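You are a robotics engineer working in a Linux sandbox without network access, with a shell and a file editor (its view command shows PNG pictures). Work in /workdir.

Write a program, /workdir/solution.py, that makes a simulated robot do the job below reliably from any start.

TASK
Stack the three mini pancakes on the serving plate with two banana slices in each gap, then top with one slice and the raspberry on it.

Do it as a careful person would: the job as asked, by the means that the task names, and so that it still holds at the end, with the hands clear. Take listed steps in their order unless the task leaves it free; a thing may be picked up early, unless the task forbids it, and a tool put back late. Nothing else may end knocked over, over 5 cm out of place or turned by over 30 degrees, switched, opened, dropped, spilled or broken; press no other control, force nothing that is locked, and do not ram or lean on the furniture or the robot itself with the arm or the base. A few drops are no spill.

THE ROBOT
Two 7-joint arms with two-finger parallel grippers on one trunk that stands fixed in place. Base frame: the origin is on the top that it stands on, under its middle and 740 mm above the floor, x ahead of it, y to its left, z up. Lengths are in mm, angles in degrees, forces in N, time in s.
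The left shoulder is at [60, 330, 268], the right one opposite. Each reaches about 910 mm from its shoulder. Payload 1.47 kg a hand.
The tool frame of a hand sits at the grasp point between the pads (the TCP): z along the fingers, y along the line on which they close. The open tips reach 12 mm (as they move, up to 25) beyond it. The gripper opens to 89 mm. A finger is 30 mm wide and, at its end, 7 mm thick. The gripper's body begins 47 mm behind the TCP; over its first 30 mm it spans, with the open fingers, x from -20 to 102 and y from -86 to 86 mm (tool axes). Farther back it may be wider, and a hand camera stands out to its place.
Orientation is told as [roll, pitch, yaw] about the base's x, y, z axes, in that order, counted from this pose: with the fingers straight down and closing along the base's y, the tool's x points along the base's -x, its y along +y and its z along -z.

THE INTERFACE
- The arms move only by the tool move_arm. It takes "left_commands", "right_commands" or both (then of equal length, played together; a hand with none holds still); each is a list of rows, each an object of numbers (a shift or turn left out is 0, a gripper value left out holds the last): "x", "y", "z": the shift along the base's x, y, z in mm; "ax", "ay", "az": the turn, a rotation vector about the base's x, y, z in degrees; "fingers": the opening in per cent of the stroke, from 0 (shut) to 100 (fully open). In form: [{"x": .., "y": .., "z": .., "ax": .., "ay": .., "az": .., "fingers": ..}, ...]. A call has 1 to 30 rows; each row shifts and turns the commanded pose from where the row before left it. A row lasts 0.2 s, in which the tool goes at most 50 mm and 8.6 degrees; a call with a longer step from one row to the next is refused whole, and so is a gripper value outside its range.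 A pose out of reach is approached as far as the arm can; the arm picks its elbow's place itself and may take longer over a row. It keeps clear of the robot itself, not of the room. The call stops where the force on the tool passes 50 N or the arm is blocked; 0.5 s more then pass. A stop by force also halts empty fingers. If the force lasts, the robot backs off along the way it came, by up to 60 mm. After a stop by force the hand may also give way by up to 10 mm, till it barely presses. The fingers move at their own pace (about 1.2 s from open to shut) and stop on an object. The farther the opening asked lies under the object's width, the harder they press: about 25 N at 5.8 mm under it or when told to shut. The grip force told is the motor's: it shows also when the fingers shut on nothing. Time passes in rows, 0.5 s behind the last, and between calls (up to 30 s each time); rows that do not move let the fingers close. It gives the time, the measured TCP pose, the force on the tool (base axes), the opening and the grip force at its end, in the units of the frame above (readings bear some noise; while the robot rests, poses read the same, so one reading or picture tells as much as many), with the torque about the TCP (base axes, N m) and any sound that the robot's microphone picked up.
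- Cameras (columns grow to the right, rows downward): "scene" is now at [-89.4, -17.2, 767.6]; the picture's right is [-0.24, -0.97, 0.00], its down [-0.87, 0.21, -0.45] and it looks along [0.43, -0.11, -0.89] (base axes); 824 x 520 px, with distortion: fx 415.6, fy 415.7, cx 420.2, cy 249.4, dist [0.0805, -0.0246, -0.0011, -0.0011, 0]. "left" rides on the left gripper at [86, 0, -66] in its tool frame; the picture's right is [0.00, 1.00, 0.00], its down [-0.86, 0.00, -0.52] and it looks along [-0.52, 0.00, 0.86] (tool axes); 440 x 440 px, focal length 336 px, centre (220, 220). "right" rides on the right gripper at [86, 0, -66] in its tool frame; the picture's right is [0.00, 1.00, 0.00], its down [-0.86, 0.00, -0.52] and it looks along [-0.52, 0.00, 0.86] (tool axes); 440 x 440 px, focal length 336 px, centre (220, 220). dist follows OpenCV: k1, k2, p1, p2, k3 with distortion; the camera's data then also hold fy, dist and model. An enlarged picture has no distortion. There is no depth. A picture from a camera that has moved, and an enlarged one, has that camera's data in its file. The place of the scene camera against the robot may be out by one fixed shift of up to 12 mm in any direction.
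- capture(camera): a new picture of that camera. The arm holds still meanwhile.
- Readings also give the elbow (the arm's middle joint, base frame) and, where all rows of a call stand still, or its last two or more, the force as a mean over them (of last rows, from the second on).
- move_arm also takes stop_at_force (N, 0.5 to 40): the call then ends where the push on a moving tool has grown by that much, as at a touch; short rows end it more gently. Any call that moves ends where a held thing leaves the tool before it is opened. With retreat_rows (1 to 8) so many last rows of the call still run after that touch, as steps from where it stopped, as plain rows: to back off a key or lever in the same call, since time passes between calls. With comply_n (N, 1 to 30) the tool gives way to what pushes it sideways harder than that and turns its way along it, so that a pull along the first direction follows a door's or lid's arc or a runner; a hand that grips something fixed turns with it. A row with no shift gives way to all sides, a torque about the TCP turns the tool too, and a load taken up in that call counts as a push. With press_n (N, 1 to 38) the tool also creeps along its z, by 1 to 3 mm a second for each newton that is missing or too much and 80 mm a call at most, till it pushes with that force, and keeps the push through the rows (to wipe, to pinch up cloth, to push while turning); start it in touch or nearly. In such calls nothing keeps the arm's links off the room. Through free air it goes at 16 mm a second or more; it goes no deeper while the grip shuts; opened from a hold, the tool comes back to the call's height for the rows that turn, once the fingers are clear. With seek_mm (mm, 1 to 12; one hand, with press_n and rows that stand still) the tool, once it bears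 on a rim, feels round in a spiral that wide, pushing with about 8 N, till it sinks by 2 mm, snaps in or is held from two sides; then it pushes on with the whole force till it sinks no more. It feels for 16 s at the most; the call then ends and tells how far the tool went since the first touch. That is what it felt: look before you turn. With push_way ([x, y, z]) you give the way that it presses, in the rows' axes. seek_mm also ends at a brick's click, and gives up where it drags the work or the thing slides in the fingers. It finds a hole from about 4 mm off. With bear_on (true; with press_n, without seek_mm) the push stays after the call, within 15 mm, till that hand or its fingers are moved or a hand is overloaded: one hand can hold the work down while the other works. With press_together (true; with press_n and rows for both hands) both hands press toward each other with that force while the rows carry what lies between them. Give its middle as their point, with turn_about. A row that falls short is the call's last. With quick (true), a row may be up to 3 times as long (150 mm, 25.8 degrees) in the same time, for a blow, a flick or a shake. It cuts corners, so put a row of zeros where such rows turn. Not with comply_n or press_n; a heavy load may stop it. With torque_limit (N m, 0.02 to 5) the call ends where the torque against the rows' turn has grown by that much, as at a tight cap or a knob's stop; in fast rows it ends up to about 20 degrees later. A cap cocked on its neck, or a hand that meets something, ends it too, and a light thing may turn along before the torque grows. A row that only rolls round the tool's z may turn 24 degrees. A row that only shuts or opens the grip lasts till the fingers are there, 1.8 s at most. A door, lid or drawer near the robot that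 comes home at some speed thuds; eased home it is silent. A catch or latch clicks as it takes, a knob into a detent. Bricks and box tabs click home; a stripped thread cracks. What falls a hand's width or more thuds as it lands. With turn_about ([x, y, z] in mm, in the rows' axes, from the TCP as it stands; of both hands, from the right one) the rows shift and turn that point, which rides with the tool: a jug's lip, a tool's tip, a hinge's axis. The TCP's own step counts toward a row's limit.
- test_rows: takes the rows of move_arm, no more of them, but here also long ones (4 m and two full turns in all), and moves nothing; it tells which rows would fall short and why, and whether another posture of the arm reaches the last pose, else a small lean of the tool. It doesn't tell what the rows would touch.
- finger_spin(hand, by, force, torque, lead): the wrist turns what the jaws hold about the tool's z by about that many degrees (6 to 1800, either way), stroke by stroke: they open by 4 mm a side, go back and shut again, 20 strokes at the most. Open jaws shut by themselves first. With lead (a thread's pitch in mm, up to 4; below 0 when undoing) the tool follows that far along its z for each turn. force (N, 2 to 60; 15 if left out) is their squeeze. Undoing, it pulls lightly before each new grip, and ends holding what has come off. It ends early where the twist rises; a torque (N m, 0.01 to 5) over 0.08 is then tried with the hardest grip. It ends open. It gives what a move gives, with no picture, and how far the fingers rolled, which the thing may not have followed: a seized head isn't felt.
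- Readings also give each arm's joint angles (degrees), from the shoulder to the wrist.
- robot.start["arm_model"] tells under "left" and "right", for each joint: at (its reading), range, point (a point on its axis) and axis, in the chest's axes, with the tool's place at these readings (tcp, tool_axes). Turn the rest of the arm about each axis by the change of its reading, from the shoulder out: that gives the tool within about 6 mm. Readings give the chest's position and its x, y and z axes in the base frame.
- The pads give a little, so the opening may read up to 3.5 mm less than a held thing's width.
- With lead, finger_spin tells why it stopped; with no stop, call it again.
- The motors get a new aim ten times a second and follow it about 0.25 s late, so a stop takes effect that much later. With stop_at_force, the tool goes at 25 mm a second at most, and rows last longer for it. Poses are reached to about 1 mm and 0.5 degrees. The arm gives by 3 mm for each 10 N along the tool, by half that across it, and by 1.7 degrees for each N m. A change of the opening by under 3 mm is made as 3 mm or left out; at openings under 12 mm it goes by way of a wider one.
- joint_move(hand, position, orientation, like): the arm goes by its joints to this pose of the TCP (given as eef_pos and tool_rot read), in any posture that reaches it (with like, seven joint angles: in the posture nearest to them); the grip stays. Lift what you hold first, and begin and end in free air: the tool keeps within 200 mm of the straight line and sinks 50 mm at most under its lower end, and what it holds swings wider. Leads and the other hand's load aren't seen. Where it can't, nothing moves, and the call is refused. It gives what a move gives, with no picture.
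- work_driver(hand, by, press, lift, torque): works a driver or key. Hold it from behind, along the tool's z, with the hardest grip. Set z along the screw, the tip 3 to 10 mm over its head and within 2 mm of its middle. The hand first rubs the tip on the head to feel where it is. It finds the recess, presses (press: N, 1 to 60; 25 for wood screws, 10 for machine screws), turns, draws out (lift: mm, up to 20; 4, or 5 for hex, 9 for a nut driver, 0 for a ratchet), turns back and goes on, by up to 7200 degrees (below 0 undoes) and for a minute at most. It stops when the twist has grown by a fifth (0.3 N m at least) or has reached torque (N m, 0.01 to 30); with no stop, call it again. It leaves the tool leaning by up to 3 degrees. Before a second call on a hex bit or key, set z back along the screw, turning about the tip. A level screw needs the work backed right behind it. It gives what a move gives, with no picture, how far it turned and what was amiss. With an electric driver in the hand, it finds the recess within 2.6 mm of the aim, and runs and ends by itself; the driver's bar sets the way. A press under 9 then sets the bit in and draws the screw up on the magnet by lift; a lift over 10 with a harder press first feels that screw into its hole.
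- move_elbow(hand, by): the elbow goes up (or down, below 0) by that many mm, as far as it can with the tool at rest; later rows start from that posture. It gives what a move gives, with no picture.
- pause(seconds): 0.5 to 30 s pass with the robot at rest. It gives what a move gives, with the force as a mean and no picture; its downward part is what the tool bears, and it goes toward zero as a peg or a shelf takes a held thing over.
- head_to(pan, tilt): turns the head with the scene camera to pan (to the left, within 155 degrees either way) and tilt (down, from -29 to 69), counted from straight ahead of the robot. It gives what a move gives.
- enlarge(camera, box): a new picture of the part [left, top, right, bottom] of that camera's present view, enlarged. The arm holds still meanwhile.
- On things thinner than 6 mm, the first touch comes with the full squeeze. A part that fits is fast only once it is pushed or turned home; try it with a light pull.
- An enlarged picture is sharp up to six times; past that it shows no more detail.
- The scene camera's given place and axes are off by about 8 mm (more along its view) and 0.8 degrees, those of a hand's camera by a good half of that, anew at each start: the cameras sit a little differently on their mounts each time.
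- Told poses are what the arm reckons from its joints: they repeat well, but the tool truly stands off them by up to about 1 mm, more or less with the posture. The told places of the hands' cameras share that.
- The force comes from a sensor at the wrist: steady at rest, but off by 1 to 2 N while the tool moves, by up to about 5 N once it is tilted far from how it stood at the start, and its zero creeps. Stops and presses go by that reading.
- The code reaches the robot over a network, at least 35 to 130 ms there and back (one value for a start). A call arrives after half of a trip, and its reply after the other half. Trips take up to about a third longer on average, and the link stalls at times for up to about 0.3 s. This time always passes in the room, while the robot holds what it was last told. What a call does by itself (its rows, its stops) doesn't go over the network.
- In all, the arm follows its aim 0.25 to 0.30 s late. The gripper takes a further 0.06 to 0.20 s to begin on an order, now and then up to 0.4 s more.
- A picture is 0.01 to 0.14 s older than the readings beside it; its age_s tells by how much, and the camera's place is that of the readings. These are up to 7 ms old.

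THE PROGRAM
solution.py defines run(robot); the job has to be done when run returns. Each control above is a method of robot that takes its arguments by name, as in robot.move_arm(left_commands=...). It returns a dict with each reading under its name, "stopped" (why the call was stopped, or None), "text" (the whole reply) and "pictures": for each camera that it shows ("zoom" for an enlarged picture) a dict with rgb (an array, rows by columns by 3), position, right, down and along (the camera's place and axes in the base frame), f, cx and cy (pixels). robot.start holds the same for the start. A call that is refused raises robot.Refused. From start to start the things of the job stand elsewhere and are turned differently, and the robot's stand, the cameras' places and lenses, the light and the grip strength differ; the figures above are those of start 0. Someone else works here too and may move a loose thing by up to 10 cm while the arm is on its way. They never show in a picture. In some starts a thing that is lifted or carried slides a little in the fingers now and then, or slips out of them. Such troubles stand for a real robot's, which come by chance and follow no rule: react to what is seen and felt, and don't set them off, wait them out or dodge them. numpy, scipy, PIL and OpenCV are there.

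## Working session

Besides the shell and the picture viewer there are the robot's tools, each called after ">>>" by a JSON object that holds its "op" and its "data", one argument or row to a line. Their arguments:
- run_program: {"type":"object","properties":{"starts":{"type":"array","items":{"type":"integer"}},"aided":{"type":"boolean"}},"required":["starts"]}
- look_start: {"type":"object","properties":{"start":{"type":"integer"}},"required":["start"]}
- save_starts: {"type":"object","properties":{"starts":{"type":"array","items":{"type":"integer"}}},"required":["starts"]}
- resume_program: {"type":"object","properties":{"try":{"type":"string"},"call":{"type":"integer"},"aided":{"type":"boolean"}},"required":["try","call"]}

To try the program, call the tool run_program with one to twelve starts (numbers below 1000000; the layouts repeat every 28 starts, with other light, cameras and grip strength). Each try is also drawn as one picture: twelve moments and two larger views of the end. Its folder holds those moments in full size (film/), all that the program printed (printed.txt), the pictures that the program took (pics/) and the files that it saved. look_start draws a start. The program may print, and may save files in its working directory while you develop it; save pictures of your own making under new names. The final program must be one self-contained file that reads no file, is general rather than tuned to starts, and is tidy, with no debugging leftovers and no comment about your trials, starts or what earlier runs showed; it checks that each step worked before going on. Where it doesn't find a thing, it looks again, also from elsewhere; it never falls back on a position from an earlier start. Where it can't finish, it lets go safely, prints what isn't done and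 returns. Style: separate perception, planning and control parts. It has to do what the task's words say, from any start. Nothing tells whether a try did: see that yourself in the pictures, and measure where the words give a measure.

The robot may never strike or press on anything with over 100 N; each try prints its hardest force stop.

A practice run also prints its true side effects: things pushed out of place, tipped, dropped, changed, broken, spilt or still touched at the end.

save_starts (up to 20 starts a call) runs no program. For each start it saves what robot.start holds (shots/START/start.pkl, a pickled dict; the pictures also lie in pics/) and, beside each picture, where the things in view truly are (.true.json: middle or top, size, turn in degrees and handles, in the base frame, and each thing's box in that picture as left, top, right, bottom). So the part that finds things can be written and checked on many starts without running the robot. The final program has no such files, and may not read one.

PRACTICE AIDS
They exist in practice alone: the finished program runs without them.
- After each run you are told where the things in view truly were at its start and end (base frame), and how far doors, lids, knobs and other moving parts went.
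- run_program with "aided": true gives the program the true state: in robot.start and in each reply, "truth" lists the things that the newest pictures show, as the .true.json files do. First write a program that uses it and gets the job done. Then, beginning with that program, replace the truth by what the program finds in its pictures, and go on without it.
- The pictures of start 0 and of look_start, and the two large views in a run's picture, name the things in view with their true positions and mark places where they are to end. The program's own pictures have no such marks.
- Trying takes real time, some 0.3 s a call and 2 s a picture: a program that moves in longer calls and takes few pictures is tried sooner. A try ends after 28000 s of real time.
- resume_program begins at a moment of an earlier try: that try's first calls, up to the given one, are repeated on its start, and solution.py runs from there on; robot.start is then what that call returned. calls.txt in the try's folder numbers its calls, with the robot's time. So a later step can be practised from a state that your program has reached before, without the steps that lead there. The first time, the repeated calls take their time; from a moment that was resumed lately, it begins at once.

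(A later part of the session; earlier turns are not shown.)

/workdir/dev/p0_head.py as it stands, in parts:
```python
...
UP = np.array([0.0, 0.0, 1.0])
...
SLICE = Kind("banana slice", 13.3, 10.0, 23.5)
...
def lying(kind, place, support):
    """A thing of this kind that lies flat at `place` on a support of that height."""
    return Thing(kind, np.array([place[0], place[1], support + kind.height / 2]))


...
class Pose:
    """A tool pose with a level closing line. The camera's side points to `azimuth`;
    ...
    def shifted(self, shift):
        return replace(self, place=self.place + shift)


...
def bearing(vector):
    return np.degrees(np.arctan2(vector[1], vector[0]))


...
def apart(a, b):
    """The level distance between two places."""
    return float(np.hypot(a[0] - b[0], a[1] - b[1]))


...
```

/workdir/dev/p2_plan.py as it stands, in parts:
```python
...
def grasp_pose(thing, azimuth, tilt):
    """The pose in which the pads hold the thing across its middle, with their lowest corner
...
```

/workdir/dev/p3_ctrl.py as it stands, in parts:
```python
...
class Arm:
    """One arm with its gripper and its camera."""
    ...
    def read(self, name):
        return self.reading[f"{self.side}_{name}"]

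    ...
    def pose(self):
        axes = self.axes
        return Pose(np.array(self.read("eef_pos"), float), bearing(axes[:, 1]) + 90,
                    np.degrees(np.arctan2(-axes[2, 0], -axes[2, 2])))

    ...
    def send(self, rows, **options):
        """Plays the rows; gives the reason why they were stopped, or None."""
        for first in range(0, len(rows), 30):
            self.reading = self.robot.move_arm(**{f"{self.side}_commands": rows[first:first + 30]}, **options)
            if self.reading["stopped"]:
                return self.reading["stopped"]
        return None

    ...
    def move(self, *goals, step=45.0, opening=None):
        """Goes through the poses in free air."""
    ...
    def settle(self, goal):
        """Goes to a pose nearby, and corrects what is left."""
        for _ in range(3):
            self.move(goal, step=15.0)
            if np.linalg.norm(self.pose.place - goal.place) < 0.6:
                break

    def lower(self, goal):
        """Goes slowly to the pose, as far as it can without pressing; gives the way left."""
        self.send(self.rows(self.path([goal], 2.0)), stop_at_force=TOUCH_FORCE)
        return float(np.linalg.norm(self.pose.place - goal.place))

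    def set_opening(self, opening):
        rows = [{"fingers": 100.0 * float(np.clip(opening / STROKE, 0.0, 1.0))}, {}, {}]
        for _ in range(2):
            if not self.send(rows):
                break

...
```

```bash
cd /workdir && for d in runs/010_* runs/009_* runs/008_*; do echo == $d; cat $d/log.txt 2>/dev/null | cut -c1-420; done; ls runs/010_start0; cat runs/010_start0/calls.txt | head -40
```

```text
== runs/010_start0
21.5 21.3/14.4>21.9/1.0[1.2] 21.6/1.1>21.6/1.1[1.2] 21.9/0.5>21.9/0.9[1.2] 23.2/0.8>21.6/0.5[1.9S] 21.9/0.9>21.9/1.1[1.3] 21.6/1.9>21.6/0.6[1.3] 21.9/0.3>21.9/1.2[1.2] 22.4/0.7>22.4/1.1[1.2] 21.9/1.0>21.6/0.6[1.3] 22.4/1.3>22.4/0.8[1.2] 21.6/1.3>21.6/0.4[1.2] 21.9/1.2>21.9/1.0[1.2]
20.8 28.4/0.9>21.3/1.6[2.1S] 23.5/1.2>21.3/0.6[1.9S] 20.5/2.2>20.5/1.8[1.5] 20.5/1.7>20.5/2.6[1.5] 20.5/2.0>20.5/2.0[1.5] 20.5/2.3>20.5/2.6[1.4] 20.5/2.4>20.5/1.9[1.4] 20.5/1.9>20.5/2.3[1.5] 27.5/0.7>21.3/1.0[2.1S] 20.5/1.9>20.5/2.2[1.4] 20.5/1.7>20.5/2.0[1.4] 20.5/5.8>21.3/1.1[1.3]
24.8 33.5/0.5>25.1/0.9[1.8S] 24.0/7.8>25.1/1.4[1.0] 25.1/0.0>25.7/0.5[2.0S] 24.8/0.8>24.8/0.3[1.3] 24.8/0.5>24.8/0.6[1.2] 25.1/0.5>25.1/0.4[1.2] 25.1/0.9>25.1/0.7[1.2] 24.8/0.9>24.8/0.3[1.3] 24.8/1.2>24.8/0.3[1.3] 25.1/0.0>25.1/0.9[1.3] 25.1/0.1>25.1/0.6[1.2] 25.7/0.5>25.7/0.2[1.3]
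22.2 19.7/18.0>22.7/0.9[1.5] 21.9/0.9>21.9/1.2[1.2] 22.4/0.6>22.4/0.6[1.3] 22.7/0.7>22.7/1.3[1.2] 21.9/0.7>21.9/0.9[1.2] 22.4/1.0>22.4/0.6[1.2] 22.7/0.7>22.7/0.7[1.3] 22.4/1.0>22.4/1.1[1.2] 22.7/1.0>22.4/0.2[1.2] 22.7/0.4>22.7/1.3[1.3] 22.4/0.4>22.4/0.6[1.3] 22.7/0.6>22.7/1.1[1.0]
== runs/010_start20
24.8 25.2/0.9>25.2/1.1[1.2] 27.7/0.0>25.2/0.9[1.8] 33.1/0.0>25.2/1.1[1.6] 22.3/14.4>25.2/0.9[2.2] 30.2/0.1>22.0/15.6[1.7] 25.2/0.3>25.2/0.2[1.1] 25.2/0.1>25.2/0.0[1.2] 25.2/0.1>25.2/0.1[1.2] 25.2/0.1>25.2/0.1[1.1] 25.2/0.0>25.2/0.1[1.2] 24.5/0.9>24.8/0.2[1.2] 24.8/0.4>24.8/0.3[1.3]
22.2 22.7/2.4>22.7/2.1[1.2] 22.7/2.0>22.7/2.4[1.2] 23.8/2.1>23.0/1.7[1.2] 23.0/1.8>23.0/1.4[1.2] 22.7/2.4>22.7/1.8[1.2] 22.7/2.4>22.7/1.7[1.2] 22.7/2.2>22.7/2.2[1.2] 23.8/1.4>22.7/2.3[1.2] 22.7/2.1>22.7/1.7[1.2] 22.7/2.2>22.7/2.0[1.2] 22.7/2.8>22.7/2.0[1.2] 23.0/2.0>23.0/1.2[1.9]
21.5 22.3/3.2>22.3/2.7[1.3] 22.7/3.5>22.7/2.6[1.2] 22.7/3.0>22.7/2.5[1.2] 22.7/2.7>22.7/2.2[1.2] 22.7/2.5>22.7/2.5[1.2] 22.7/2.6>22.7/2.8[1.2] 22.7/2.7>22.7/2.0[1.2] 22.7/2.6>22.7/2.3[1.2] 22.7/2.3>22.7/2.6[1.2] 22.7/2.2>22.7/2.5[1.2] 22.7/2.7>22.7/2.1[1.2] 22.7/2.8>22.7/1.9[1.2]
20.8 22.3/4.7>22.3/3.9[1.2] 22.7/3.3>22.7/3.2[1.2] 22.3/4.2>22.3/4.2[1.2] 22.7/3.5>22.7/3.4[1.4] 22.3/4.0>22.3/4.1[1.3] 22.7/3.2>22.7/3.3[1.2] 22.7/4.2>22.3/3.5[1.2] 22.7/3.4>22.7/3.4[1.3] 22.3/3.9>22.3/3.4[1.2] 22.7/3.9>22.7/3.6[1.2] 22.3/4.6>22.3/4.0[1.2] 22.7/3.4>22.7/3.3[1.2]
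== runs/010_start8
22.2 23.6/2.7>23.6/3.3[1.1] 23.6/3.0>23.6/2.6[1.2] 23.6/2.9>23.6/2.9[1.2] 23.6/2.5>23.6/3.2[1.2] 23.6/3.3>23.6/3.0[1.2] 23.6/2.9>23.6/2.4[1.2] 23.6/3.3>23.6/2.5[1.2] 23.6/2.8>23.6/2.8[1.1] 23.6/2.6>23.6/2.6[1.3] 23.6/3.0>23.6/3.1[1.2] 23.6/2.6>23.6/3.2[1.2] 23.6/2.7>23.6/2.8[1.2]
21.5 22.9/2.9>22.9/3.2[1.2] 22.9/3.0>22.9/2.7[1.2] 22.9/3.0>22.9/3.6[1.2] 22.9/3.1>22.9/2.5[1.2] 22.9/2.6>22.9/2.9[1.2] 22.9/3.0>22.9/2.6[1.4] 22.9/2.6>22.9/2.4[1.2] 22.9/3.3>22.9/2.5[1.2] 22.9/3.6>22.9/2.3[1.2] 22.9/2.8>22.9/2.8[1.2] 22.9/2.8>22.9/3.0[1.1] 22.9/2.5>22.9/2.9[1.2]
20.8 22.9/4.7>22.9/4.3[1.2] 22.9/4.8>22.9/5.3[1.2] 23.2/4.4>23.2/3.9[1.2] 22.9/4.8>22.9/4.6[1.2] 22.9/4.7>22.9/5.4[1.2] 23.2/4.5>23.2/4.0[1.2] 22.9/4.0>22.9/4.8[1.2] 22.9/5.0>22.9/5.2[1.2] 23.2/4.4>23.2/4.4[1.2] 22.9/4.6>22.9/5.0[1.2] 22.9/5.1>22.9/5.1[1.2] 23.2/4.0>23.2/4.2[1.2]
24.8 25.1/1.5>25.1/1.6[1.2] 26.0/2.6>25.1/0.0[2.0S] 25.1/0.0>25.1/0.0[1.0] 25.1/0.1>25.1/0.1[1.2] 25.1/0.0>25.1/0.0[1.2] 25.1/0.1>25.1/0.1[1.2] 25.1/0.1>25.1/0.0[1.0] 25.1/0.0>25.1/0.0[1.1] 25.1/0.0>25.1/0.1[1.2] 25.1/0.1>25.1/0.1[1.2] 25.1/0.0>25.1/0.0[1.2] 25.1/0.0>25.1/0.1[1.3]
== runs/009_start0
Cramp 24.0/2.1>24.0/1.7[3.3] 31.6/0.6>23.2/0.8[3.5S] 30.8/1.4>23.5/0.7[3.3S] 24.0/0.9>24.0/1.0[3.1] 24.0/0.7>24.0/1.5[3.1] 23.5/1.3>23.5/0.9[3.0] 24.0/0.7>24.0/1.5[3.2] 23.2/0.9>23.2/1.2[3.1] 23.5/1.1>23.5/1.3[3.0] 24.0/1.1>24.0/0.9[3.0] 23.5/0.9>23.5/1.2[3.1] 24.0/1.0>24.0/0.7[3.1]
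D40shift 24.0/2.2>24.0/2.0[1.8] 24.0/1.5>24.0/1.4[1.8] 23.2/3.0>23.2/3.0[1.8] 24.0/2.0>24.0/1.6[1.8] 24.0/1.5>24.0/2.2[1.9] 24.8/3.6>23.5/1.5[2.2S] 23.2/1.7>23.2/1.4[2.0] 23.5/0.8>23.5/0.8[1.9] 23.5/1.1>23.2/0.6[2.1S] 23.5/1.7>23.2/0.6[1.7S] 24.8/1.3>23.2/0.9[1.7S] 23.5/0.2>23.5/0.4[1.8]
A40 25.1/3.3>23.5/1.4[1.9S] 30.0/1.0>23.2/2.5[1.8S] 24.0/2.0>23.5/1.3[1.2] 23.2/3.1>23.2/2.1[1.5] 23.5/1.7>23.5/1.7[1.2] 28.4/1.3>24.8/4.2[1.9S] 23.2/2.3>23.2/1.6[1.2] 23.5/1.9>23.5/1.0[1.3] 23.2/2.1>23.2/2.0[1.5] 23.5/1.7>23.5/1.7[1.2] 23.2/2.3>23.2/2.0[1.4] 23.5/1.7>23.5/0.8[1.3]
B28 23.2/3.7>22.7/2.9[1.0] 23.5/1.6>23.5/1.5[1.0] 23.5/3.3>23.2/2.0[1.1] 23.5/1.7>23.5/1.2[1.0] 23.2/2.7>23.2/2.0[1.0] 23.5/1.5>23.5/1.5[1.1] 23.2/2.1>23.2/1.7[1.6] 23.5/1.8>23.5/1.2[1.1] 23.2/1.9>23.2/1.7[1.2] 20.8/17.4>23.2/0.1[1.0] 23.2/0.1>23.2/0.1[1.0] 23.2/0.1>23.2/0.0[1.1]
== runs/009_start10
== runs/009_start20
A40 24.1/2.2>24.1/2.2[1.2] 24.1/2.0>23.8/2.4[1.3] 24.5/2.2>22.7/12.8[1.2] 24.1/1.3>23.8/0.5[2.1S] 24.5/0.0>24.1/0.6[1.8] 23.8/1.1>23.8/0.4[1.3] 24.1/1.6>23.8/0.6[1.2] 31.0/0.9>24.1/0.5[1.9S] 23.0/1.3>23.0/0.7[1.2] 23.8/0.7>23.8/0.5[1.2] 21.6/15.1>23.8/1.1[1.8] 32.8/0.1>23.8/0.4[2.1]
B28 24.1/1.5>23.8/1.4[1.7] 23.8/2.0>23.8/1.4[1.0] 24.1/1.9>24.1/0.9[1.1] 23.8/1.8>23.8/1.8[1.0] 24.1/0.9>24.1/0.7[1.2] 23.8/1.5>23.8/1.4[1.0] 24.1/1.3>23.8/2.0[1.0] 24.1/1.4>23.8/1.3[1.6] 23.8/1.9>23.8/1.2[1.0] 24.1/2.0>24.1/1.2[1.0] 23.8/1.5>23.8/1.2[1.0] 24.1/1.6>24.1/0.9[1.0]
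Cramp 23.8/0.1>23.8/0.4[3.5S] 22.7/0.8>22.7/0.9[3.0] 23.0/1.0>23.0/0.7[3.0] 23.8/0.9>23.0/0.6[3.0] 23.8/1.0>23.8/0.7[3.0] 24.1/1.0>24.1/0.7[3.0] 24.1/0.8>24.1/0.5[3.0] 24.1/0.1>24.1/0.1[3.1] 23.8/1.2>23.8/1.3[3.0] 23.8/0.9>23.8/0.4[3.0] 24.1/0.6>24.1/1.4[3.0] 24.1/0.7>24.1/0.7[3.0]
D40shift 24.1/1.7>24.1/2.1[1.8] 24.1/1.9>24.1/2.2[1.8] 24.5/1.8>24.1/2.1[2.3] 24.1/2.0>24.1/1.7[1.8] 24.1/1.8>24.1/2.2[2.0] 29.2/0.9>24.1/1.9[2.8S] 24.1/2.1>24.1/2.6[1.8] 23.8/2.4>24.1/2.3[1.8] 23.8/0.4>23.8/0.9[3.0S] 25.6/1.1>23.8/0.3[2.4S] 23.0/0.4>23.0/0.6[1.8] 23.8/0.8>23.8/0.8[1.8]
== runs/009_start8
B28 23.9/2.5>23.9/2.1[1.0] 23.9/2.4>23.9/2.8[1.0] 23.9/1.5>24.5/2.3[1.7] 23.9/2.0>23.9/2.1[1.0] 23.9/2.5>23.9/2.0[1.0] 24.5/1.4>23.9/2.1[1.8] 23.9/2.5>23.9/2.4[1.0] 24.5/2.0>23.9/0.5[1.0] 23.9/2.3>23.9/1.7[1.0] 23.9/2.5>23.9/2.8[0.9] 23.9/1.4>23.9/2.4[2.4] 23.9/2.7>23.9/1.8[1.0]
Cramp 23.9/2.1>23.9/1.7[3.0] 23.6/1.4>23.6/2.2[3.0] 23.6/2.1>23.6/1.7[3.6] 24.8/4.1>23.9/1.5[2.9S] 23.6/2.1>23.6/2.0[2.8S] 23.9/1.4>23.9/1.0[3.0] 23.6/2.1>23.6/2.3[3.0] 23.9/1.4>23.9/1.2[3.0] 23.6/1.4>23.6/1.7[3.0] 20.1/17.6>23.6/1.3[3.6] 23.2/1.2>23.2/1.1[3.0] 23.6/1.1>23.6/1.7[3.0]
D40shift 24.5/1.4>24.5/2.0[2.3] 24.5/2.3>24.5/2.1[1.8] 23.9/2.2>23.9/2.0[1.8] 23.9/2.6>23.9/3.1[1.8] 23.9/3.1>23.9/2.6[1.8] 23.9/2.6>23.9/3.1[1.6] 23.9/2.1>23.9/3.0[1.8] 23.9/2.7>23.9/2.6[1.8] 23.9/2.5>23.9/2.6[2.4] 23.9/1.9>23.9/2.7[1.8] 23.9/2.8>23.9/2.2[1.8] 23.9/2.4>23.9/3.1[1.8]
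A40 23.9/2.2>23.9/2.5[1.2] 24.5/2.0>24.5/1.6[1.9] 23.9/2.4>23.9/1.9[1.2] 23.9/2.6>23.9/2.2[1.2] 23.9/6.1>23.9/2.0[1.8] 23.9/2.5>23.9/2.9[1.2] 23.2/11.6>23.9/0.3[1.9] 23.2/1.1>23.2/1.0[1.2] 23.6/1.5>23.6/0.5[1.3] 27.9/0.0>23.6/0.8[1.7] 22.3/2.2>22.3/1.9[1.4] 23.6/1.2>23.6/0.8[1.3]
== runs/008_start0
banana slice [236.0, -471.0, 19.0] rel -14 [ 0.5 -0.8 14.8]
   25 [(24.3, 0.0), (24.3, 0.0), (24.3, 0.1), (24.3, 0.0)]
   24 [(23.5, 0.0), (23.5, 0.2), (23.5, 0.0), (23.5, 0.1)]
   23 [(22.4, 0.1), (22.4, 0.0), (22.4, 0.0), (22.4, 0.1)]
   22 [(21.6, 0.2), (21.6, 0.1), (21.6, 0.1), (21.6, 0.2)]
   lifted 21.6 0.0 None
   later 21.6 0.1
banana slice [324.0, -374.0, 19.0] rel -81 [0.3 0.  0.3]
   24 [(24.3, 1.4), (24.3, 1.6), (24.3, 1.6), (24.3, 1.6)]
   23 [(21.6, 13.3), (23.5, 0.7), (23.5, 0.7), (23.5, 0.2)]
   22 [(21.9, 1.5), (22.4, 1.4), (22.4, 1.3), (22.4, 1.5)]
   21 [(20.5, 11.7), (21.6, 1.2), (21.6, 0.4), (21.6, 0.3)]
   lifted 21.6 0.4 stopped in row 1 (right hand): the held thing left the tool; the commanded pose is now the measured one
   later 21.6 0.6
banana slice [361.0, -539.0, 19.0] rel -46 [ 0.1 -0.4  0.5]
   23 [(23.5, 2.4), (23.5, 2.1), (23.5, 2.5), (23.5, 1.9)]
   22 [(23.2, 3.1), (23.2, 3.0), (23.2, 3.3), (23.2, 3.3)]
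   21 [(21.9, 4.5), (21.9, 4.8), (21.9, 4.6), (21.9, 4.4)]
   20 [(21.6, 5.6), (21.9, 5.7), (21.9, 5.5), (21.9, 6.1)]
   lifted 21.9 5.8 None
   later 21.6 5.2
banana slice [219.0, -536.0, 19.0] rel 158 [ 0.3  0.  -0.5]
   23 [(22.7, 3.0), (22.7, 2.8), (22.7, 3.3), (22.7, 2.5)]
   22.5 [(31.3, 0.3), (22.7, 1.0), (22.7, 1.0), (22.7, 1.9)]
   22 [(22.4, 1.6), (22.4, 1.6), (22.4, 1.9), (22.4, 1.2)]
   lifted 22.4 1.6 None
   later 22.4 1.4
raspberry [280.0, -469.0, 23.0] rel 67 [-0.2 -0.8  0.4]
   19 [(19.2, 3.2), (19.2, 3.5), (19.2, 3.0), (19.2, 3.4)]
   18 [(18.9, 1.9), (18.4, 1.8), (18.4, 1.3), (18.4, 1.6)]
   17 [(18.1, 4.4), (18.1, 3.7), (18.1, 4.2), (18.1, 4.2)]
   16 [(17.6, 4.3), (17.6, 4.2), (17.6, 4.3), (17.6, 4.2)]
   lifted 17.6 3.7 None
   later 17.6 4.5
== runs/008_start13
banana slice [259.0, -533.0, 19.0] rel -61 [-0.3  1.  -0.3]
   25 [(25.2, 1.3), (25.2, 0.7), (25.2, 1.0), (25.2, 1.5)]
   24 [(24.9, 1.0), (24.9, 1.8), (24.9, 1.5), (24.9, 0.4)]
   23 [(24.1, 2.4), (23.5, 2.1), (23.5, 2.3), (23.5, 2.3)]
   22 [(23.2, 3.1), (23.2, 3.2), (23.2, 2.7), (23.2, 2.7)]
   lifted 23.2 2.9 None
   later 23.2 2.6
banana slice [341.0, -341.0, 19.0] rel 4 [-0.4 -0.3  0.6]
   24 [(24.9, 1.8), (24.9, 1.9), (24.9, 2.0), (24.9, 1.5)]
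   23 [(24.1, 2.6), (24.1, 2.3), (24.1, 2.5), (24.1, 2.7)]
   22 [(23.5, 3.0), (23.5, 3.3), (23.5, 3.4), (23.5, 3.2)]
   21 [(23.2, 3.9), (23.2, 3.3), (23.2, 3.9), (23.2, 3.3)]
   lifted 23.2 3.2 None
   later 23.2 3.7
banana slice [205.0, -513.0, 19.0] rel 85 [ 0.4 -0.2  0.2]
   23 [(23.5, 2.1), (23.5, 2.2), (23.5, 1.6), (23.5, 2.1)]
   22 [(23.2, 2.2), (23.2, 2.4), (23.2, 2.4), (23.2, 2.5)]
   21 [(22.9, 3.4), (22.9, 2.6), (22.9, 3.4), (22.9, 2.6)]
   20 [(22.3, 3.4), (22.3, 3.7), (22.3, 3.7), (22.3, 3.5)]
   lifted 22.3 3.7 None
   later 22.3 4.2
banana slice [348.0, -475.0, 19.0] rel -74 [ 0.   0.2 -0.8]
   23 [(24.4, 2.3), (24.4, 1.9), (24.4, 1.9), (24.4, 2.2)]
   22.5 [(23.5, 2.9), (23.5, 3.0), (23.5, 2.6), (23.5, 2.7)]
   22 [(24.1, 3.2), (24.1, 3.0), (24.1, 2.3), (24.1, 2.9)]
   lifted 24.1 3.0 None
   later 24.1 2.1
raspberry [307.0, -384.0, 23.0] rel -160 [-0.1  0.1  0. ]
   19 [(19.1, 1.4), (19.1, 0.7), (19.1, 1.3), (19.1, 1.4)]
   18 [(19.1, 2.1), (19.1, 1.5), (19.1, 1.4), (19.1, 1.6)]
   17 [(18.3, 3.2), (18.3, 3.2), (18.3, 2.7), (18.3, 3.0)]
   16 [(18.0, 4.1), (18.0, 3.4), (18.0, 3.2), (18.0, 3.6)]
   lifted 18.0 3.2 None
   later 18.0 3.7
== runs/008_start8
banana slice [183.0, -502.0, 19.0] rel 134 [ 0.   0.3 -0.5]
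   25 [(25.7, 1.0), (25.7, 1.2), (25.7, 0.5), (25.7, 1.1)]
   24 [(24.8, 1.2), (24.8, 1.6), (24.8, 1.8), (24.8, 1.8)]
   23 [(23.9, 3.2), (23.6, 2.5), (23.6, 1.8), (23.6, 2.7)]
   22 [(23.2, 3.8), (23.2, 3.1), (23.2, 3.7), (23.2, 3.2)]
   lifted 23.2 3.4 None
   later 23.2 3.4
banana slice [364.0, -421.0, 19.0] rel 158 [-0.2 -0.7 -0.4]
   24 [(24.5, 1.4), (24.5, 1.4), (24.5, 1.1), (24.5, 1.0)]
   23 [(23.9, 1.2), (20.8, 20.2), (23.9, 0.7), (23.6, 0.5)]
   22 [(22.3, 1.8), (22.3, 1.5), (22.3, 0.9), (22.3, 1.9)]
   21 [(22.0, 1.7), (22.0, 2.1), (22.0, 2.0), (22.0, 1.8)]
   lifted 22.0 2.5 None
   later 22.0 2.0
banana slice [301.0, -449.0, 19.0] rel -108 [ 0.3 -0.7 -0.5]
   23 [(23.9, 2.7), (23.9, 2.8), (23.9, 2.4), (23.9, 3.1)]
   22 [(23.2, 3.3), (23.2, 3.5), (23.2, 3.9), (23.2, 3.4)]
   21 [(22.9, 4.1), (23.2, 4.6), (23.2, 4.4), (23.2, 4.0)]
   20 [(22.3, 6.1), (22.3, 6.3), (22.3, 6.4), (22.3, 6.4)]
   lifted 22.3 6.0 None
   later 22.3 6.5
banana slice [322.0, -367.0, 19.0] rel -150 [ 0.3 -0.6  0.1]
   23 [(23.9, 2.5), (23.9, 2.8), (23.9, 2.5), (23.9, 2.3)]
   22.5 [(23.9, 2.5), (23.9, 2.6), (23.9, 2.6), (23.9, 2.7)]
   22 [(23.2, 3.5), (23.2, 3.7), (23.2, 3.4), (23.2, 3.7)]
   lifted 23.2 3.4 None
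   later 23.2 3.7
raspberry [301.0, -504.0, 23.0] rel -176 [-0.2 -0.9 -0.1]
   19 [(19.5, 1.8), (19.5, 2.2), (19.5, 1.9), (19.5, 1.9)]
   18 [(19.2, 3.9), (19.2, 3.5), (19.2, 3.9), (19.2, 3.5)]
   17 [(18.9, 3.8), (18.9, 3.9), (18.9, 4.0), (18.9, 3.9)]
   16 [(18.0, 4.3), (18.0, 4.7), (18.0, 3.8), (18.0, 4.4)]
   lifted 18.0 4.1 None
   later 18.0 4.3
calls.txt
film
film.png
log.txt
pics
printed.txt
solution.py
1 6.6 s move_arm
2 8.1 s move_arm
3 13.7 s move_arm
4 13.8 s capture
5 17.5 s move_arm
6 17.6 s capture
7 18.4 s move_arm
8 19.4 s move_arm
9 20.4 s move_arm
10 22.6 s move_arm
11 24.8 s move_arm
12 26.0 s move_arm
13 27.1 s pause
14 28.4 s move_arm
15 29.6 s move_arm
16 30.7 s pause
17 32.0 s move_arm
18 33.2 s move_arm
19 34.3 s pause
20 35.5 s move_arm
21 37.4 s move_arm
22 38.5 s pause
23 39.7 s move_arm
24 41.0 s move_arm
25 42.0 s pause
26 43.3 s move_arm
27 44.6 s move_arm
28 45.7 s pause
29 46.9 s move_arm
30 48.1 s move_arm
31 49.2 s pause
32 50.5 s move_arm
33 51.7 s move_arm
34 52.8 s pause
35 53.8 s move_arm
36 55.1 s move_arm
37 56.2 s pause
38 57.4 s move_arm
39 58.6 s move_arm
40 59.7 s pause
```

```bash
cd /workdir && cat runs/006_start0/log.txt; echo; cat runs/006_start1/log.txt | grep -E "grip|lift|over|SETB"
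```

```text
9
0 pancake [185.  -48.   19.5] 0 -> [ 247.  -198.    24.5] 48 0.13
   right 0.0 pick 66 0 place 35 0
   lowered 0.8 [0.2 0.4 0.7] [-0.2, -0.1, -0.1] None [26.8, -8.2, 42.2, 161.6, 12.9, 24.8, -9.1]
   grip True 52.9 2.1 [-0.1, -0.1, -0.3]
    lift [ 0.2  0.5 -0.1] tilt 0 exp 0 ff 2.0 52.9
    over [0.5 0.2 0.1] tilt 1 exp 0 ff 2.5 52.9
   set 1.0 [ 0.1 -0.   1. ] [-0.2, -0.1, -0.2] None [75.4, -35.4, -55.6, 173.7, -49.1, 39.2, 31.7]
   err [1. 0. 0.] 0.0
1 banana slice [ 324. -374.   19.] 0 -> [ 259.8 -189.6   35. ] 32 0.08
   right 0.0 pick -9 0 place 35 0
   lowered 0.3 [ 0.1  0.2 -0.1] [-0.1, -0.4, -0.3] None [55.6, -45.5, -79.1, 164.3, -65.4, 50.1, 45.1]
   grip True 18.9 4.7 [-0.1, -0.2, 0.0]
    lift [0.2 0.2 0.5] tilt 0 exp 0 ff 2.5 18.1
    over [ 0.6  0.3 -0.2] tilt 0 exp 0 ff 1.7 18.1
   set 0.8 [ 0.3 -0.7 -0.3] [0.0, -0.4, 0.0] None [82.7, -40.6, -61.4, 170.0, -52.0, 45.8, 35.0]
   err [ 1.2 -0.4  0. ] 0.0
2 banana slice [ 195. -396.   19.] 0 -> [ 236.3 -205.2   35. ] 36 0.12
   right 2.9 pick -11 20 place 35 20
   lowered 0.8 [ 0.3 -0.7 -0.4] [0.0, -0.3, -0.1] None [39.1, -66.8, -76.6, 169.6, -60.2, 85.3, 36.8]
   grip True 23.2 2.1 [-0.1, -0.4, 0.4]
    lift [0.6 0.3 0.2] tilt 0 exp 0 ff 1.8 23.2
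    over [ 0.   0.7 -0.4] tilt 0 exp 0 ff 2.6 23.2
   set 0.5 [0.5 0.1 0.1] [-0.1, -0.4, -0.4] None [103.9, -42.9, -74.7, 158.8, -42.5, 67.4, 35.2]
   err [1.7 0.2 0. ] 0.0
3 pancake [340.  224.   19.5] 0 -> [ 248.8 -197.8   45.5] 48 0.12
   left 0.0 pick -36 0 place -70 0
   lowered 0.3 [-0.1  0.3 -0.1] [-0.5, 0.2, 0.2] None [21.9, -7.8, -1.5, 163.7, 0.6, 24.0, -15.9]
   grip True 49.7 3.6 [-0.4, 0.1, 0.4]
    lift [ 0.6 -0.3 -0.5] tilt 0 exp 0 ff 3.8 49.7
    over [ 0.2 -0.5  0.6] tilt 1 exp 0 ff 3.3 49.7
   set 0.2 [-0.1  0.2 -0.2] [0.0, 0.0, 0.0] None [51.9, 30.8, 20.5, 105.5, -14.3, 46.6, 9.6]
   err [ 0.2 -0.2  0. ] 0.0
4 banana slice [ 185. -489.   19.] 0 -> [ 260.8 -189.6   56. ] 24 0.08
   right 0.3 pick -52 0 place 35 0
   lowered 0.7 [ 0.6 -0.4  0.2] [-0.2, -0.1, 0.3] None [3.9, -92.6, -83.6, 174.6, -83.8, 93.5, 50.1]
   grip False 17.3 1.2 [-0.1, -0.1, 0.2]
    lift [ 0.6 -0.4 -0.3] tilt 0 exp 0 ff 0.5 17.3
    over [ 0.3 -0.4 -0.1] tilt 1 exp 0 ff 0.8 17.3
   set 0.2 [ 0.1 -0.1  0.2] [-0.2, 0.1, 0.0] None [95.3, -66.8, -70.0, 166.3, -64.9, 72.0, 46.8]
   err [0.2 0.6 0. ] 0.0
5 banana slice [ 219. -536.   19.] 0 -> [ 237.8 -206.4   56. ] 12 0.06
   right 2.4 pick -52 0 place 35 0
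   lowered 1.4 [ 0.4  0.  -1.3] [-0.5, -0.1, 0.0] None [19.0, -96.1, -85.7, 163.2, -87.6, 97.1, 54.6]
   grip True 18.1 3.3 [-0.3, -0.1, 0.1]
    lift [ 0.3 -0.5  0.1] tilt 0 exp 0 ff 2.2 18.1
    over [ 0.4 -0.3  3. ] tilt 0 exp 0 ff 2.5 18.1
   set 1.9 [-0.  -0.3  1.9] [-0.2, -0.1, 0.0] stopped in row 7 (right hand): the force on the tool changed by as much as was asked; the commanded pose now lies on the row's line, as far along as the tool got [90.6, -78.9, -68.6, 171.3, -67.2, 82.0, 47.7]
   err [0.2 0.4 0. ] 0.0
6 pancake [231. 299.  17.] 26 -> [303.5 237.   19.5] 34 0.25
   unreachable left Pose(place=array([231.        , 306.65117833,  34.85113828]), azimuth=np.float64(270.0), tilt=-30) Pose(place=array([304.38615754, 236.66154969,  39.49855262]), azimuth=np.float64(-20.90336607679304), tilt=-3.999999999999997)
   unreachable left Pose(place=array([231.        , 306.65117833,  34.85113828]), azimuth=np.float64(270.0), tilt=-30) Pose(place=array([304.26836507, 236.44372765,  39.49855262]), azimuth=np.float64(-35.90336607679304), tilt=-3.999999999999997)
   left 2.1 pick 90 30 place -21 4
   lowered 0.8 [ 0.3  0.1 -0.8] [-0.1, 1.5, 1.1] None [25.5, -75.0, -96.7, 177.2, -65.6, 65.8, 102.2]
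   grip True 46.7 4.4 [-0.3, 1.8, 1.2]
    lift [ 6.2  0.8 -2. ] tilt 21 exp 26 ff 5.4 46.7
    over [ 6.1  0.6 -2.3] tilt 5 exp 0 ff 4.9 46.7
   set 0.5 [ 0.5 -0.  -0.1] [-0.2, -0.8, 0.5] None [93.8, -72.7, -84.3, 160.5, -75.7, 77.9, 52.1]
  MOVED after pancake [303.5 237.   19.5] [311.  234.   19.5] 0.0
   err [ 7.5 -3.   0. ] 0.0
7 pancake [311.  234.   19.5] 0 -> [ 249.2 -197.8   66.5] 48 0.1
   left 0.0 pick -21 0 place -70 0
   lowered 0.6 [ 0.2  0.2 -0.5] [0.0, 0.3, -0.1] None [92.0, -72.3, -85.1, 161.9, -79.3, 74.6, 52.0]
   grip True 47.2 4.4 [-0.6, -0.9, 2.0]
    lift [0.5 0.2 0.6] tilt 0 exp 0 ff 4.4 47.2
    over [ 0.1 -0.2  0.2] tilt 0 exp 0 ff 4.2 47.2
   set 0.6 [-0.2 -0.1  0.5] [0.0, -0.1, 0.2] None [92.8, 29.4, -25.4, 105.0, 16.2, 49.1, -10.8]
   err [ 0.8 -0.2  0. ] 0.0
8 banana slice [ 361. -539.   19.] 0 -> [ 250. -198.   77.] 24 0.07
   right 0.0 pick -50 0 place 35 0
   lowered 0.6 [0.2 0.5 0.2] [-0.1, 0.0, -0.2] None [56.2, -90.6, -86.4, 143.0, -87.6, 92.6, 69.3]
   grip True 19.2 7.5 [-0.3, 0.0, -0.3]
    lift [-0.1 -0.5 -0.2] tilt 0 exp 0 ff 6.2 18.9
    over [ 0.   0.1 -0.3] tilt 0 exp 0 ff 7.3 18.9
   set 0.7 [-0.6 -0.2 -0.2] [-0.3, -0.2, -0.1] None [96.1, -80.7, -65.9, 167.3, -64.9, 86.1, 49.6]
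   err [-1.  0.  0.] 0.0
9 raspberry [ 269. -468.   23.] 0 -> [ 249. -198.   91.] 24 0.05
   right 0.0 pick -33 0 place 35 0
   lowered 0.7 [0.2 0.  0.7] [-0.4, 0.0, -0.5] None [35.3, -95.9, -85.2, 165.2, -86.7, 96.6, 53.8]
   grip True 18.4 4.0 [-0.4, 0.1, -0.2]
    lift [-0.7 -0.1 -0.1] tilt 0 exp 0 ff 4.1 18.4
    over [-0.2  0.5 -0.4] tilt 1 exp 0 ff 3.5 18.4
   set 0.8 [ 0.3 -0.4 -0.6] [-0.4, 0.1, -0.6] None [95.1, -79.3, -63.1, 166.6, -61.4, 85.4, 47.8]
   err [0. 0. 0.] 0.0

   grip True 52.8 2.5 [-0.5, 0.1, 1.8]
    lift [0.4 0.3 0.6] tilt 1 exp 0 ff 2.9 52.8
    over [-0.1  0.3  0.4] tilt 0 exp 0 ff 2.3 52.8
   grip True 24.0 2.4 [0.3, 0.1, 0.5]
  SETBACK the right arm didn't arrive (stopped in row 3 (right hand): the held thing left the tool; the commanded pose is now the measured one) [ 374.3 -414.9   80.1] 0.0 ight_elbow: [47.0, -345.1, 565.1]
   grip True 22.1 4.5 [0.1, -0.1, 0.4]
    lift [ 0.8 -1.  -0.2] tilt 0 exp 0 ff 4.6 22.1
    over [ 0.3 -0.9  0.4] tilt 0 exp 0 ff 4.2 22.1
   grip True 22.1 3.3 [0.2, -0.2, 0.4]
    lift [ 0.1 -0.6  0.2] tilt 0 exp 0 ff 4.5 22.1
  SETBACK the right arm didn't arrive (stopped in row 4 (right hand): the held thing left the tool; the commanded pose is now the measured one) [ 318.6 -346.2   90.6] 0.1 ght_elbow: [-39.0, -349.9, 547.9]
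   grip True 22.4 3.5 [0.1, -0.2, 0.3]
    lift [ 0.4 -0.  -0.6] tilt 0 exp 0 ff 4.0 22.4
    over [-0.1  0.2  0.8] tilt 0 exp 0 ff 3.5 22.4
   grip True 52.8 1.9 [-0.3, -0.1, 1.5]
    lift [-0.5  0.   0.6] tilt 1 exp 1 ff 2.2 52.5
    over [ 0.1  0.6 -0.3] tilt 0 exp 0 ff 2.1 52.8
   grip True 24.0 1.9 [0.5, -0.2, 0.6]
    lift [ 0.7 -0.1 -0.5] tilt 1 exp 0 ff 2.3 24.0
    over [ 0.2  0.  -0.3] tilt 0 exp 0 ff 1.7 24.0
   grip True 24.3 2.2 [0.4, -0.4, 0.5]
    lift [-0.3 -0.5  0.6] tilt 1 exp 0 ff 2.0 24.3
    over [-0.6 -0.8  0.2] tilt 0 exp 0 ff 1.8 24.3
   grip True 57.6 2.0 [-0.2, -0.3, 0.0]
    lift [ 0.  -1.3 -0.1] tilt 1 exp 0 ff 0.7 55.7
    over [ 0.  -0.8  0.6] tilt 0 exp 0 ff 0.7 55.7
   grip True 24.3 2.1 [0.5, -0.3, 0.8]
    lift [ 0.2 -0.6 -0.2] tilt 0 exp 0 ff 2.4 24.3
    over [ 0.6 -0.8  0.3] tilt 0 exp 0 ff 2.1 24.3
   grip True 19.2 1.9 [0.4, -0.4, 0.5]
    lift [ 0.9 -0.4  0.3] tilt 0 exp 0 ff 1.5 19.2
    over [ 1.  -0.1 -0.5] tilt 0 exp 0 ff 1.5 19.2
```

```bash
cd /workdir && cat > dev/exp_fast.py <<'EOF'
class Mount: pass
_F=open('log.txt','w')
def print(*a):
    _F.write(' '.join(map(str,a))+'\n'); _F.flush()
def run(robot):
    arm=Arm(robot,'right'); L=Arm(robot,'left')
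    def T(): return robot.pause(seconds=0.5)['time_s']
    t=T(); t2=T(); print('pause',t2-t)
    for name,f in dict(
        elbow=lambda:robot.move_elbow(hand='left',by=0),
        elbow1=lambda:robot.move_elbow(hand='left',by=1),
        head=lambda:robot.head_to(pan=-13.7,tilt=63.4),
        test=lambda:robot.test_rows(left_commands=[{'x':1}]),
        cap=lambda:robot.capture(camera='right'),
        zero=lambda:robot.move_arm(left_commands=[{}]),
        joint=lambda:robot.joint_move(hand='left',position=L.read('eef_pos'),orientation=L.read('tool_rot')),
        ).items():
        t0=T()
        try:
            r=f(); print(name,round(r.get('time_s',np.nan)-t0,2),[k for k in r if 'open' in k or 'time' in k],r['text'][:200].replace('\n',' | '))
        except robot.Refused as e: print(name,'refused',e)
    F=lambda w:{'fingers':w/0.89}
    for w in (40,36,24,23,22,21,22,23,24,26,28,24,20,19.5,19,18.5,30,22.2,36,22.2,36,21.5,36,20.8):
        t0=arm.reading['time_s']; arm.send([F(w)]); a=(arm.read('opening'),arm.read('finger_force'),round(arm.reading['time_s']-t0,1))
        arm.reading=robot.pause(seconds=0.5)
        print(w,a,arm.read('opening'),arm.read('finger_force'))
    print(robot.capture(camera='scene')['truth'])
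EOF
cat dev/p0_head.py dev/p2_plan.py dev/p3_ctrl.py dev/exp_fast.py > solution.py
```

```text
(no output)
```

>>> {"op": "run_program", "data": {
  "starts": [0],
  "aided": true
}}

```text
start 0: the program ran to its end; ended at 69 s after 65 calls; force stops 0; side effects: none; picture: runs/011_start0/film.png
truly, at the start (base frame, mm): mini pancake middle [231.0, 299.0, 17.0], turned -166.0 degrees; mini pancake middle [185.0, -48.0, 20.0], turned -20.0 degrees; mini pancake middle [340.0, 224.0, 20.0], turned -108.0 degrees; banana slice middle [185.0, -489.0, 19.0], turned 24.0 degrees; banana slice middle [324.0, -374.0, 19.0], turned 0.0 degrees; banana slice middle [361.0, -539.0, 19.0], turned 9.0 degrees; banana slice middle [195.0, -396.0, 19.0], turned -13.0 degrees; banana slice middle [219.0, -536.0, 19.0], turned -164.0 degrees; raspberry middle [269.0, -468.0, 23.0], turned 123.0 degrees; serving plate middle [247.0, -198.0, 21.0], turned -90.0 degrees; recipe card middle [525.0, -78.0, 133.0], turned -91.0 degrees; plating board middle [271.0, -138.0, 7.0], turned -90.0 degrees
truly, at the end (base frame, mm): mini pancake middle [231.0, 299.0, 17.0], turned -166.0 degrees; mini pancake middle [185.0, -48.0, 20.0], turned -20.0 degrees; mini pancake middle [340.0, 224.0, 20.0], turned -108.0 degrees; banana slice middle [185.0, -489.0, 19.0], turned 24.0 degrees; banana slice middle [324.0, -374.0, 19.0], turned 0.0 degrees; banana slice middle [361.0, -539.0, 19.0], turned 9.0 degrees; banana slice middle [195.0, -396.0, 19.0], turned -13.0 degrees; banana slice middle [219.0, -536.0, 19.0], turned -164.0 degrees; raspberry middle [269.0, -468.0, 23.0], turned 123.0 degrees; serving plate middle [247.0, -198.0, 21.0], turned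 -90.0 degrees; recipe card middle [525.0, -78.0, 133.0], turned -91.0 degrees; plating board middle [271.0, -138.0, 7.0], turned -90.0 degrees
```

```bash
cd /workdir && cat runs/011_start0/log.txt | cut -c1-1500
```

```text
pause 1.1
elbow 0.9 ['time_s', 'left_opening', 'right_opening'] time_s: 4.2 | left_eef_pos: [456.4, -74.4, 262.2] | left_tool_rot: [0.0, 0.0, 0.0] | left_force: [-0.1, -0.2, -0.1] | left_moment: [0.03, -0.01, 0.0] | left_opening: 88.8 | left_finger_force: 0.1 | left_joint angle
elbow1 0.9 ['time_s', 'left_opening', 'right_opening'] time_s: 6.2 | left_eef_pos: [456.4, -74.4, 262.2] | left_tool_rot: [0.0, 0.0, 0.0] | left_force: [0.1, 0.1, 0.1] | left_moment: [-0.02, 0.02, 0.0] | left_opening: 88.8 | left_finger_force: 0.1 | left_joint angles: 
head 1.1 ['time_s', 'left_opening', 'right_opening'] time_s: 8.4 | left_eef_pos: [456.4, -74.4, 262.2] | left_tool_rot: [0.0, 0.0, 0.0] | left_force: [-0.1, 0.0, -0.1] | left_moment: [0.0, -0.02, 0.0] | left_opening: 88.8 | left_finger_force: 0.0 | left_joint angles:
test nan [] every row is in reach
cap nan [] taken
zero 0.9 ['time_s', 'left_opening', 'right_opening'] time_s: 12.8 | left_eef_pos: [456.4, -74.4, 262.2] | left_tool_rot: [0.0, 0.0, 0.0] | left_force: [0.0, 0.2, 0.3] | left_mean force: [0.03, 0.01, 0.03] | left_moment: [-0.02, -0.01, 0.01] | left_opening: 88.8 | lef
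joint 0.9 ['time_s', 'left_opening', 'right_opening'] time_s: 14.7 | left_eef_pos: [456.4, -74.4, 262.2] | left_tool_rot: [0.0, 0.0, 0.0] | left_force: [0.2, 0.2, -0.1] | left_moment: [-0.03, 0.04, 0.0] | left_opening: 88.8 | left_finger_force: 0.1 | left_joint angles
40 (39.7, 0.1, 16.4) 39.7 0.1
36 (35.6, 0.1, 1.4) 35.6 0.0
24 (23.5, 0.2, 1.2) 23.5 0.1
23 (23.5, 0.0, 0.9) 23.5 0.0
22 (23.5, 0.1, 0.9) 23.5 0.1
21 (20.5, 0.2, 1.4) 20.5 0.1
22 (20.5, 0.1, 0.8) 20.5 0.2
23 (23.5, 0.1, 1.4) 23.5 0.1
24 (23.5, 0.1, 0.8) 23.5 0.1
26 (26.5, 0.0, 1.4) 26.5 0.0
28 (26.5, 0.2, 0.9) 26.5 0.1
24 (23.5, 0.0, 1.3) 23.5 0.2
20 (19.7, 0.1, 1.4) 19.7 0.2
19.5 (19.7, 0.1, 0.8) 19.7 0.1
19 (19.7, 0.1, 0.8) 19.7 0.0
18.5 (19.7, 0.1, 0.8) 19.7 0.0
30 (29.7, 0.1, 1.1) 29.7 0.1
22.2 (22.4, 0.1, 1.1) 22.4 0.1
36 (35.6, 0.1, 1.2) 35.6 0.1
22.2 (22.4, 0.1, 1.2) 22.4 0.1
36 (35.6, 0.1, 1.3) 35.6 0.1
21.5 (21.6, 0.0, 1.2) 21.6 0.1
36 (35.6, 0.1, 1.3) 35.6 0.1
20.8 (20.5, 0.1, 1.2) 20.5 0.0
[{'name': 'mini pancake', 'centre': [231.0, 299.0, 17.0], 'size': [58.0, 58.0, 11.0], 'yaw': -166.0, 'tilt': 26, 'foot_top_z': [-4.0, 37.0]}, {'name': 'mini pancake', 'centre': [185.0, -48.0, 20.0], 'size': [58.0, 58.0, 11.0], 'yaw': -20.0, 'tilt': 0, 'foot_top_z': [14.0, 25.0]}, {'name': 'mini pancake', 'centre': [340.0, 224.0, 20.0], 'size': [58.0, 58.0, 11.0], 'yaw': -108.0, 'tilt': 0, 'foot_top_z': [14.0, 25.0]}, {'name': 'banana slice', 'centre': [185.0, -489.0, 19.0], 'size': [27.0, 26.0, 10.0], 'yaw': 24.0, 'tilt': 0, 'foot_top_z': [14.0, 24.0]}, {'name': 'banana slice', 'centre': [324.0, -374.0, 19.0], 'size': [27.0, 26.0, 10.0], 'yaw': 0.0, 'tilt': 0, 'foot_top_z': [14.0, 24.0]}, {'name': 'banana slice', 'centre': [361.0, -539.0, 19.0], 'size': [27.0, 26.0, 10.0], 'yaw': 9.0, 'tilt': 0, 'foot_top_z': [14.0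, 24.0]}, {'name': 'banana slice', 'centre': [195.0, -396.0, 19.0], 'size': [27.0, 26.0, 10.0], 'yaw': -13.0, 'tilt': 0, 'foot_top_z': [14.0, 24.0]}, {'name': 'banana slice', 'centre': [219.0, -536.0, 19.0], 'size': [27.0, 26.0, 10.0], 'yaw': -164.0, 'tilt': 0, 'foot_top_z': [14.0, 24.0]}, {'name': 'raspberry', 'centre': [269.0, -468.0, 23.0], 'size': [21.0, 20.0, 18.0], 'yaw': 123.0, 'tilt': 0, 'foot_top_z': [14.0, 32.0]}, {'name': 'serving plate', 'centre': [247.0, -198.0, 21.0], 'size': [170.0, 170.0, 14.0], 'yaw': -90.0, 'tilt': 0, 'foot_top_z': [14.0, 28.0]}, {'name': 'recipe card', 'centre': [525.0, -78.0, 133.0], 'size': [420.0, 193.0, 265.0], 'yaw': -91.0, '
```

```bash
cd /workdir && cat > dev/exp_grip2.py <<'EOF'
import pickle
class Mount: pass
_F=open('log.txt','w')
def print(*a):
    _F.write(' '.join(map(str,a))+'\n'); _F.flush()
def run(robot):
    arm=Arm(robot,'right'); L=Arm(robot,'left')
    L.move(L.pose.shifted([-120,0,40]),L.rest)
    arm.move(Pose(np.array([330.,-400,320]),0,-15))
    tr=robot.capture(camera='right')['truth']
    S=[t for t in tr if t['name']=='banana slice' and t['tilt']==0 and apart(t['centre'],arm.base)>190]
    F=lambda w:{'fingers':w/0.89}
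    out=[]
    for i,t in enumerate(S[:4]):
        K=SLICE
        th=lying(K,t['centre'],14)
        p=grasp_pose(th,bearing(th.centre[:2]-arm.base),0)
        arm.move(p.shifted(UP*100),p.shifted(UP*20),opening=36); 
        near=lambda r:min(r['truth'],key=lambda u:apart(u['centre'],t['centre'])+1000*(u['name']!=t['name']))
        tt=near(robot.capture(camera='right')); th=lying(K,tt['centre'],14); p=grasp_pose(th,p.azimuth,0)
        arm.settle(p.shifted(UP*15))
        for _ in range(3):
            if arm.lower(p)<2: break
        w=(21.5,20.8,24.8,22.2)[i]
        t0=arm.reading['time_s']
        s=arm.send([dict(F(w),z=0.05)]); print(w,s,arm.reading['time_s']-t0,arm.read('opening'),arm.read('finger_force'),arm.pose.place-p.place)
        seq=[]
        for k in range(22):
            r=robot.capture(camera='right'); seq.append((r['pictures']['right'],near(r)))
        out.append(seq)
        arm.reading=robot.pause(seconds=0.5); print(arm.reading['time_s']-t0,arm.read('opening'),arm.read('finger_force'),seq[0][1],seq[-1][1])
        arm.set_opening(40)
        arm.move(p.shifted(UP*100))
    pickle.dump(out,open('seq.pkl','wb'))
EOF
cat dev/p0_head.py dev/p2_plan.py dev/p3_ctrl.py dev/exp_grip2.py > solution.py
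```

```text
(no output)
```

>>> {"op": "run_program", "data": {
  "starts": [0],
  "aided": true
}}

```text
start 0: the program ran to its end; ended at 70 s after 126 calls; force stops 0; side effects: banana slice broken; banana slice broken; banana slice broken; picture: runs/012_start0/film.png
truly, at the start (base frame, mm): mini pancake middle [231.0, 299.0, 17.0], turned -166.0 degrees; mini pancake middle [185.0, -48.0, 20.0], turned -20.0 degrees; mini pancake middle [340.0, 224.0, 20.0], turned -108.0 degrees; banana slice middle [185.0, -489.0, 19.0], turned 24.0 degrees; banana slice middle [324.0, -374.0, 19.0], turned 0.0 degrees; banana slice middle [361.0, -539.0, 19.0], turned 9.0 degrees; banana slice middle [195.0, -396.0, 19.0], turned -13.0 degrees; banana slice middle [219.0, -536.0, 19.0], turned -164.0 degrees; raspberry middle [269.0, -468.0, 23.0], turned 123.0 degrees; serving plate middle [247.0, -198.0, 21.0], turned -90.0 degrees; recipe card middle [525.0, -78.0, 133.0], turned -91.0 degrees; plating board middle [271.0, -138.0, 7.0], turned -90.0 degrees
truly, at the end (base frame, mm): mini pancake middle [231.0, 299.0, 17.0], turned -166.0 degrees; mini pancake middle [185.0, -48.0, 20.0], turned -20.0 degrees; mini pancake middle [340.0, 224.0, 20.0], turned -108.0 degrees; banana slice middle [184.0, -489.0, 19.0], turned 23.0 degrees; banana slice middle [325.0, -374.0, 19.0], turned -2.0 degrees; banana slice middle [361.0, -539.0, 19.0], turned 9.0 degrees; banana slice middle [219.0, -537.0, 19.0], turned -162.0 degrees; raspberry middle [269.0, -468.0, 23.0], turned 123.0 degrees; serving plate middle [247.0, -198.0, 21.0], turned -90.0 degrees; plating board middle [271.0, -138.0, 7.0], turned -90.0 degrees
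```

```bash
cd /workdir && cat runs/012_start0/log.txt | cut -c1-600; ls runs/012_start0
```

```text
21.5 None 1.3999999999999986 19.2 18.8 [0.7        0.         0.56879302]
4.800000000000001 22.4 0.8 {'name': 'banana slice', 'centre': [185.0, -488.0, 19.0], 'size': [27.0, 26.0, 10.0], 'yaw': 24.0, 'tilt': 0, 'foot_top_z': [14.0, 24.0]} {'name': 'banana slice', 'centre': [184.0, -489.0, 19.0], 'size': [27.0, 26.0, 10.0], 'yaw': 23.0, 'tilt': 0, 'foot_top_z': [14.0, 24.0]}
20.8 None 1.3999999999999986 20.5 18.3 [0.         0.2        0.96879302]
4.799999999999997 21.3 0.9 {'name': 'banana slice', 'centre': [325.0, -374.0, 19.0], 'size': [27.0, 26.0, 10.0], 'yaw': -1.0, 'tilt': 0, 'foot_top_z': [14.0, 24.0]} {'name': 'banana slice', 'centre': [325.0, -374.0, 19.0], 'size': [27.0, 26.0, 10.0], 'yaw': -2.0, 'tilt': 0, 'foot_top_z': [14.0, 24.0]}
24.8 stopped in row 1 (right hand): the held thing left the tool; the commanded pose is now the measured one 2.0 25.1 0.1 [ 0.8        -0.5         0.26879302]
5.5 25.1 0.2 {'name': 'banana slice', 'centre': [361.0, -539.0, 19.0], 'size': [27.0, 26.0, 10.0], 'yaw': 9.0, 'tilt': 0, 'foot_top_z': [14.0, 24.0]} {'name': 'banana slice', 'centre': [361.0, -539.0, 19.0], 'size': [27.0, 26.0, 10.0], 'yaw': 9.0, 'tilt': 0, 'foot_top_z': [14.0, 24.0]}
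22.2 stopped in row 1 (right hand): the held thing left the tool; the commanded pose is now the measured one 2.0 22.4 0.1 [ 0.1        -0.3         0.76879302]
5.600000000000001 22.7 0.7 {'name': 'banana slice', 'centre': [219.0, -537.0, 19.0], 'size': [27.0, 26.0, 10.0], 'yaw': -162.0, 'tilt': 0, 'foot_top_z': [14.0, 24.0]} {'name': 'banana slice', 'centre': [219.0, -537.0, 19.0], 'size': [27.0, 26.0, 10.0], 'yaw': -162.0, 'tilt': 0, 'foot_top_z': [14.0, 24.0]}
calls.txt
film
film.png
log.txt
pics
printed.txt
seq.pkl
solution.py
```

```bash
cd /workdir && python3 -c "
import pickle,numpy as np,cv2
o=pickle.load(open('runs/012_start0/seq.pkl','rb'))
print(o[0][0][0].keys(),[p['age_s'] for p,_ in o[0]])
cv2.imwrite('view/a.png',o[0][0][0]['rgb'][...,::-1])
rows=[]
for seq in o:
    rows.append(np.hstack([p['rgb'][190:330,160:280] for p,_ in seq[:12]]))
cv2.imwrite('view/b.png',np.vstack(rows)[...,::-1])
"; sed -n 1,16p runs/012_start0/calls.txt
```

```text
dict_keys(['position', 'right', 'down', 'along', 'f', 'cx', 'cy', 'age_s', 'rgb']) [0.097, 0.098, 0.085, 0.085, 0.072, 0.083, 0.083, 0.074, 0.074, 0.084, 0.085, 0.075, 0.085, 0.086, 0.073, 0.073, 0.094, 0.094, 0.094, 0.081, 0.072, 0.082]
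1 6.6 s move_arm
2 8.1 s move_arm
3 13.7 s move_arm
4 13.8 s capture
5 16.8 s move_arm
6 16.9 s capture
7 17.7 s move_arm
8 20.0 s move_arm
9 21.4 s move_arm
10 21.5 s capture
11 21.6 s capture
12 21.7 s capture
13 21.8 s capture
14 21.9 s capture
15 22.0 s capture
16 22.1 s capture
```

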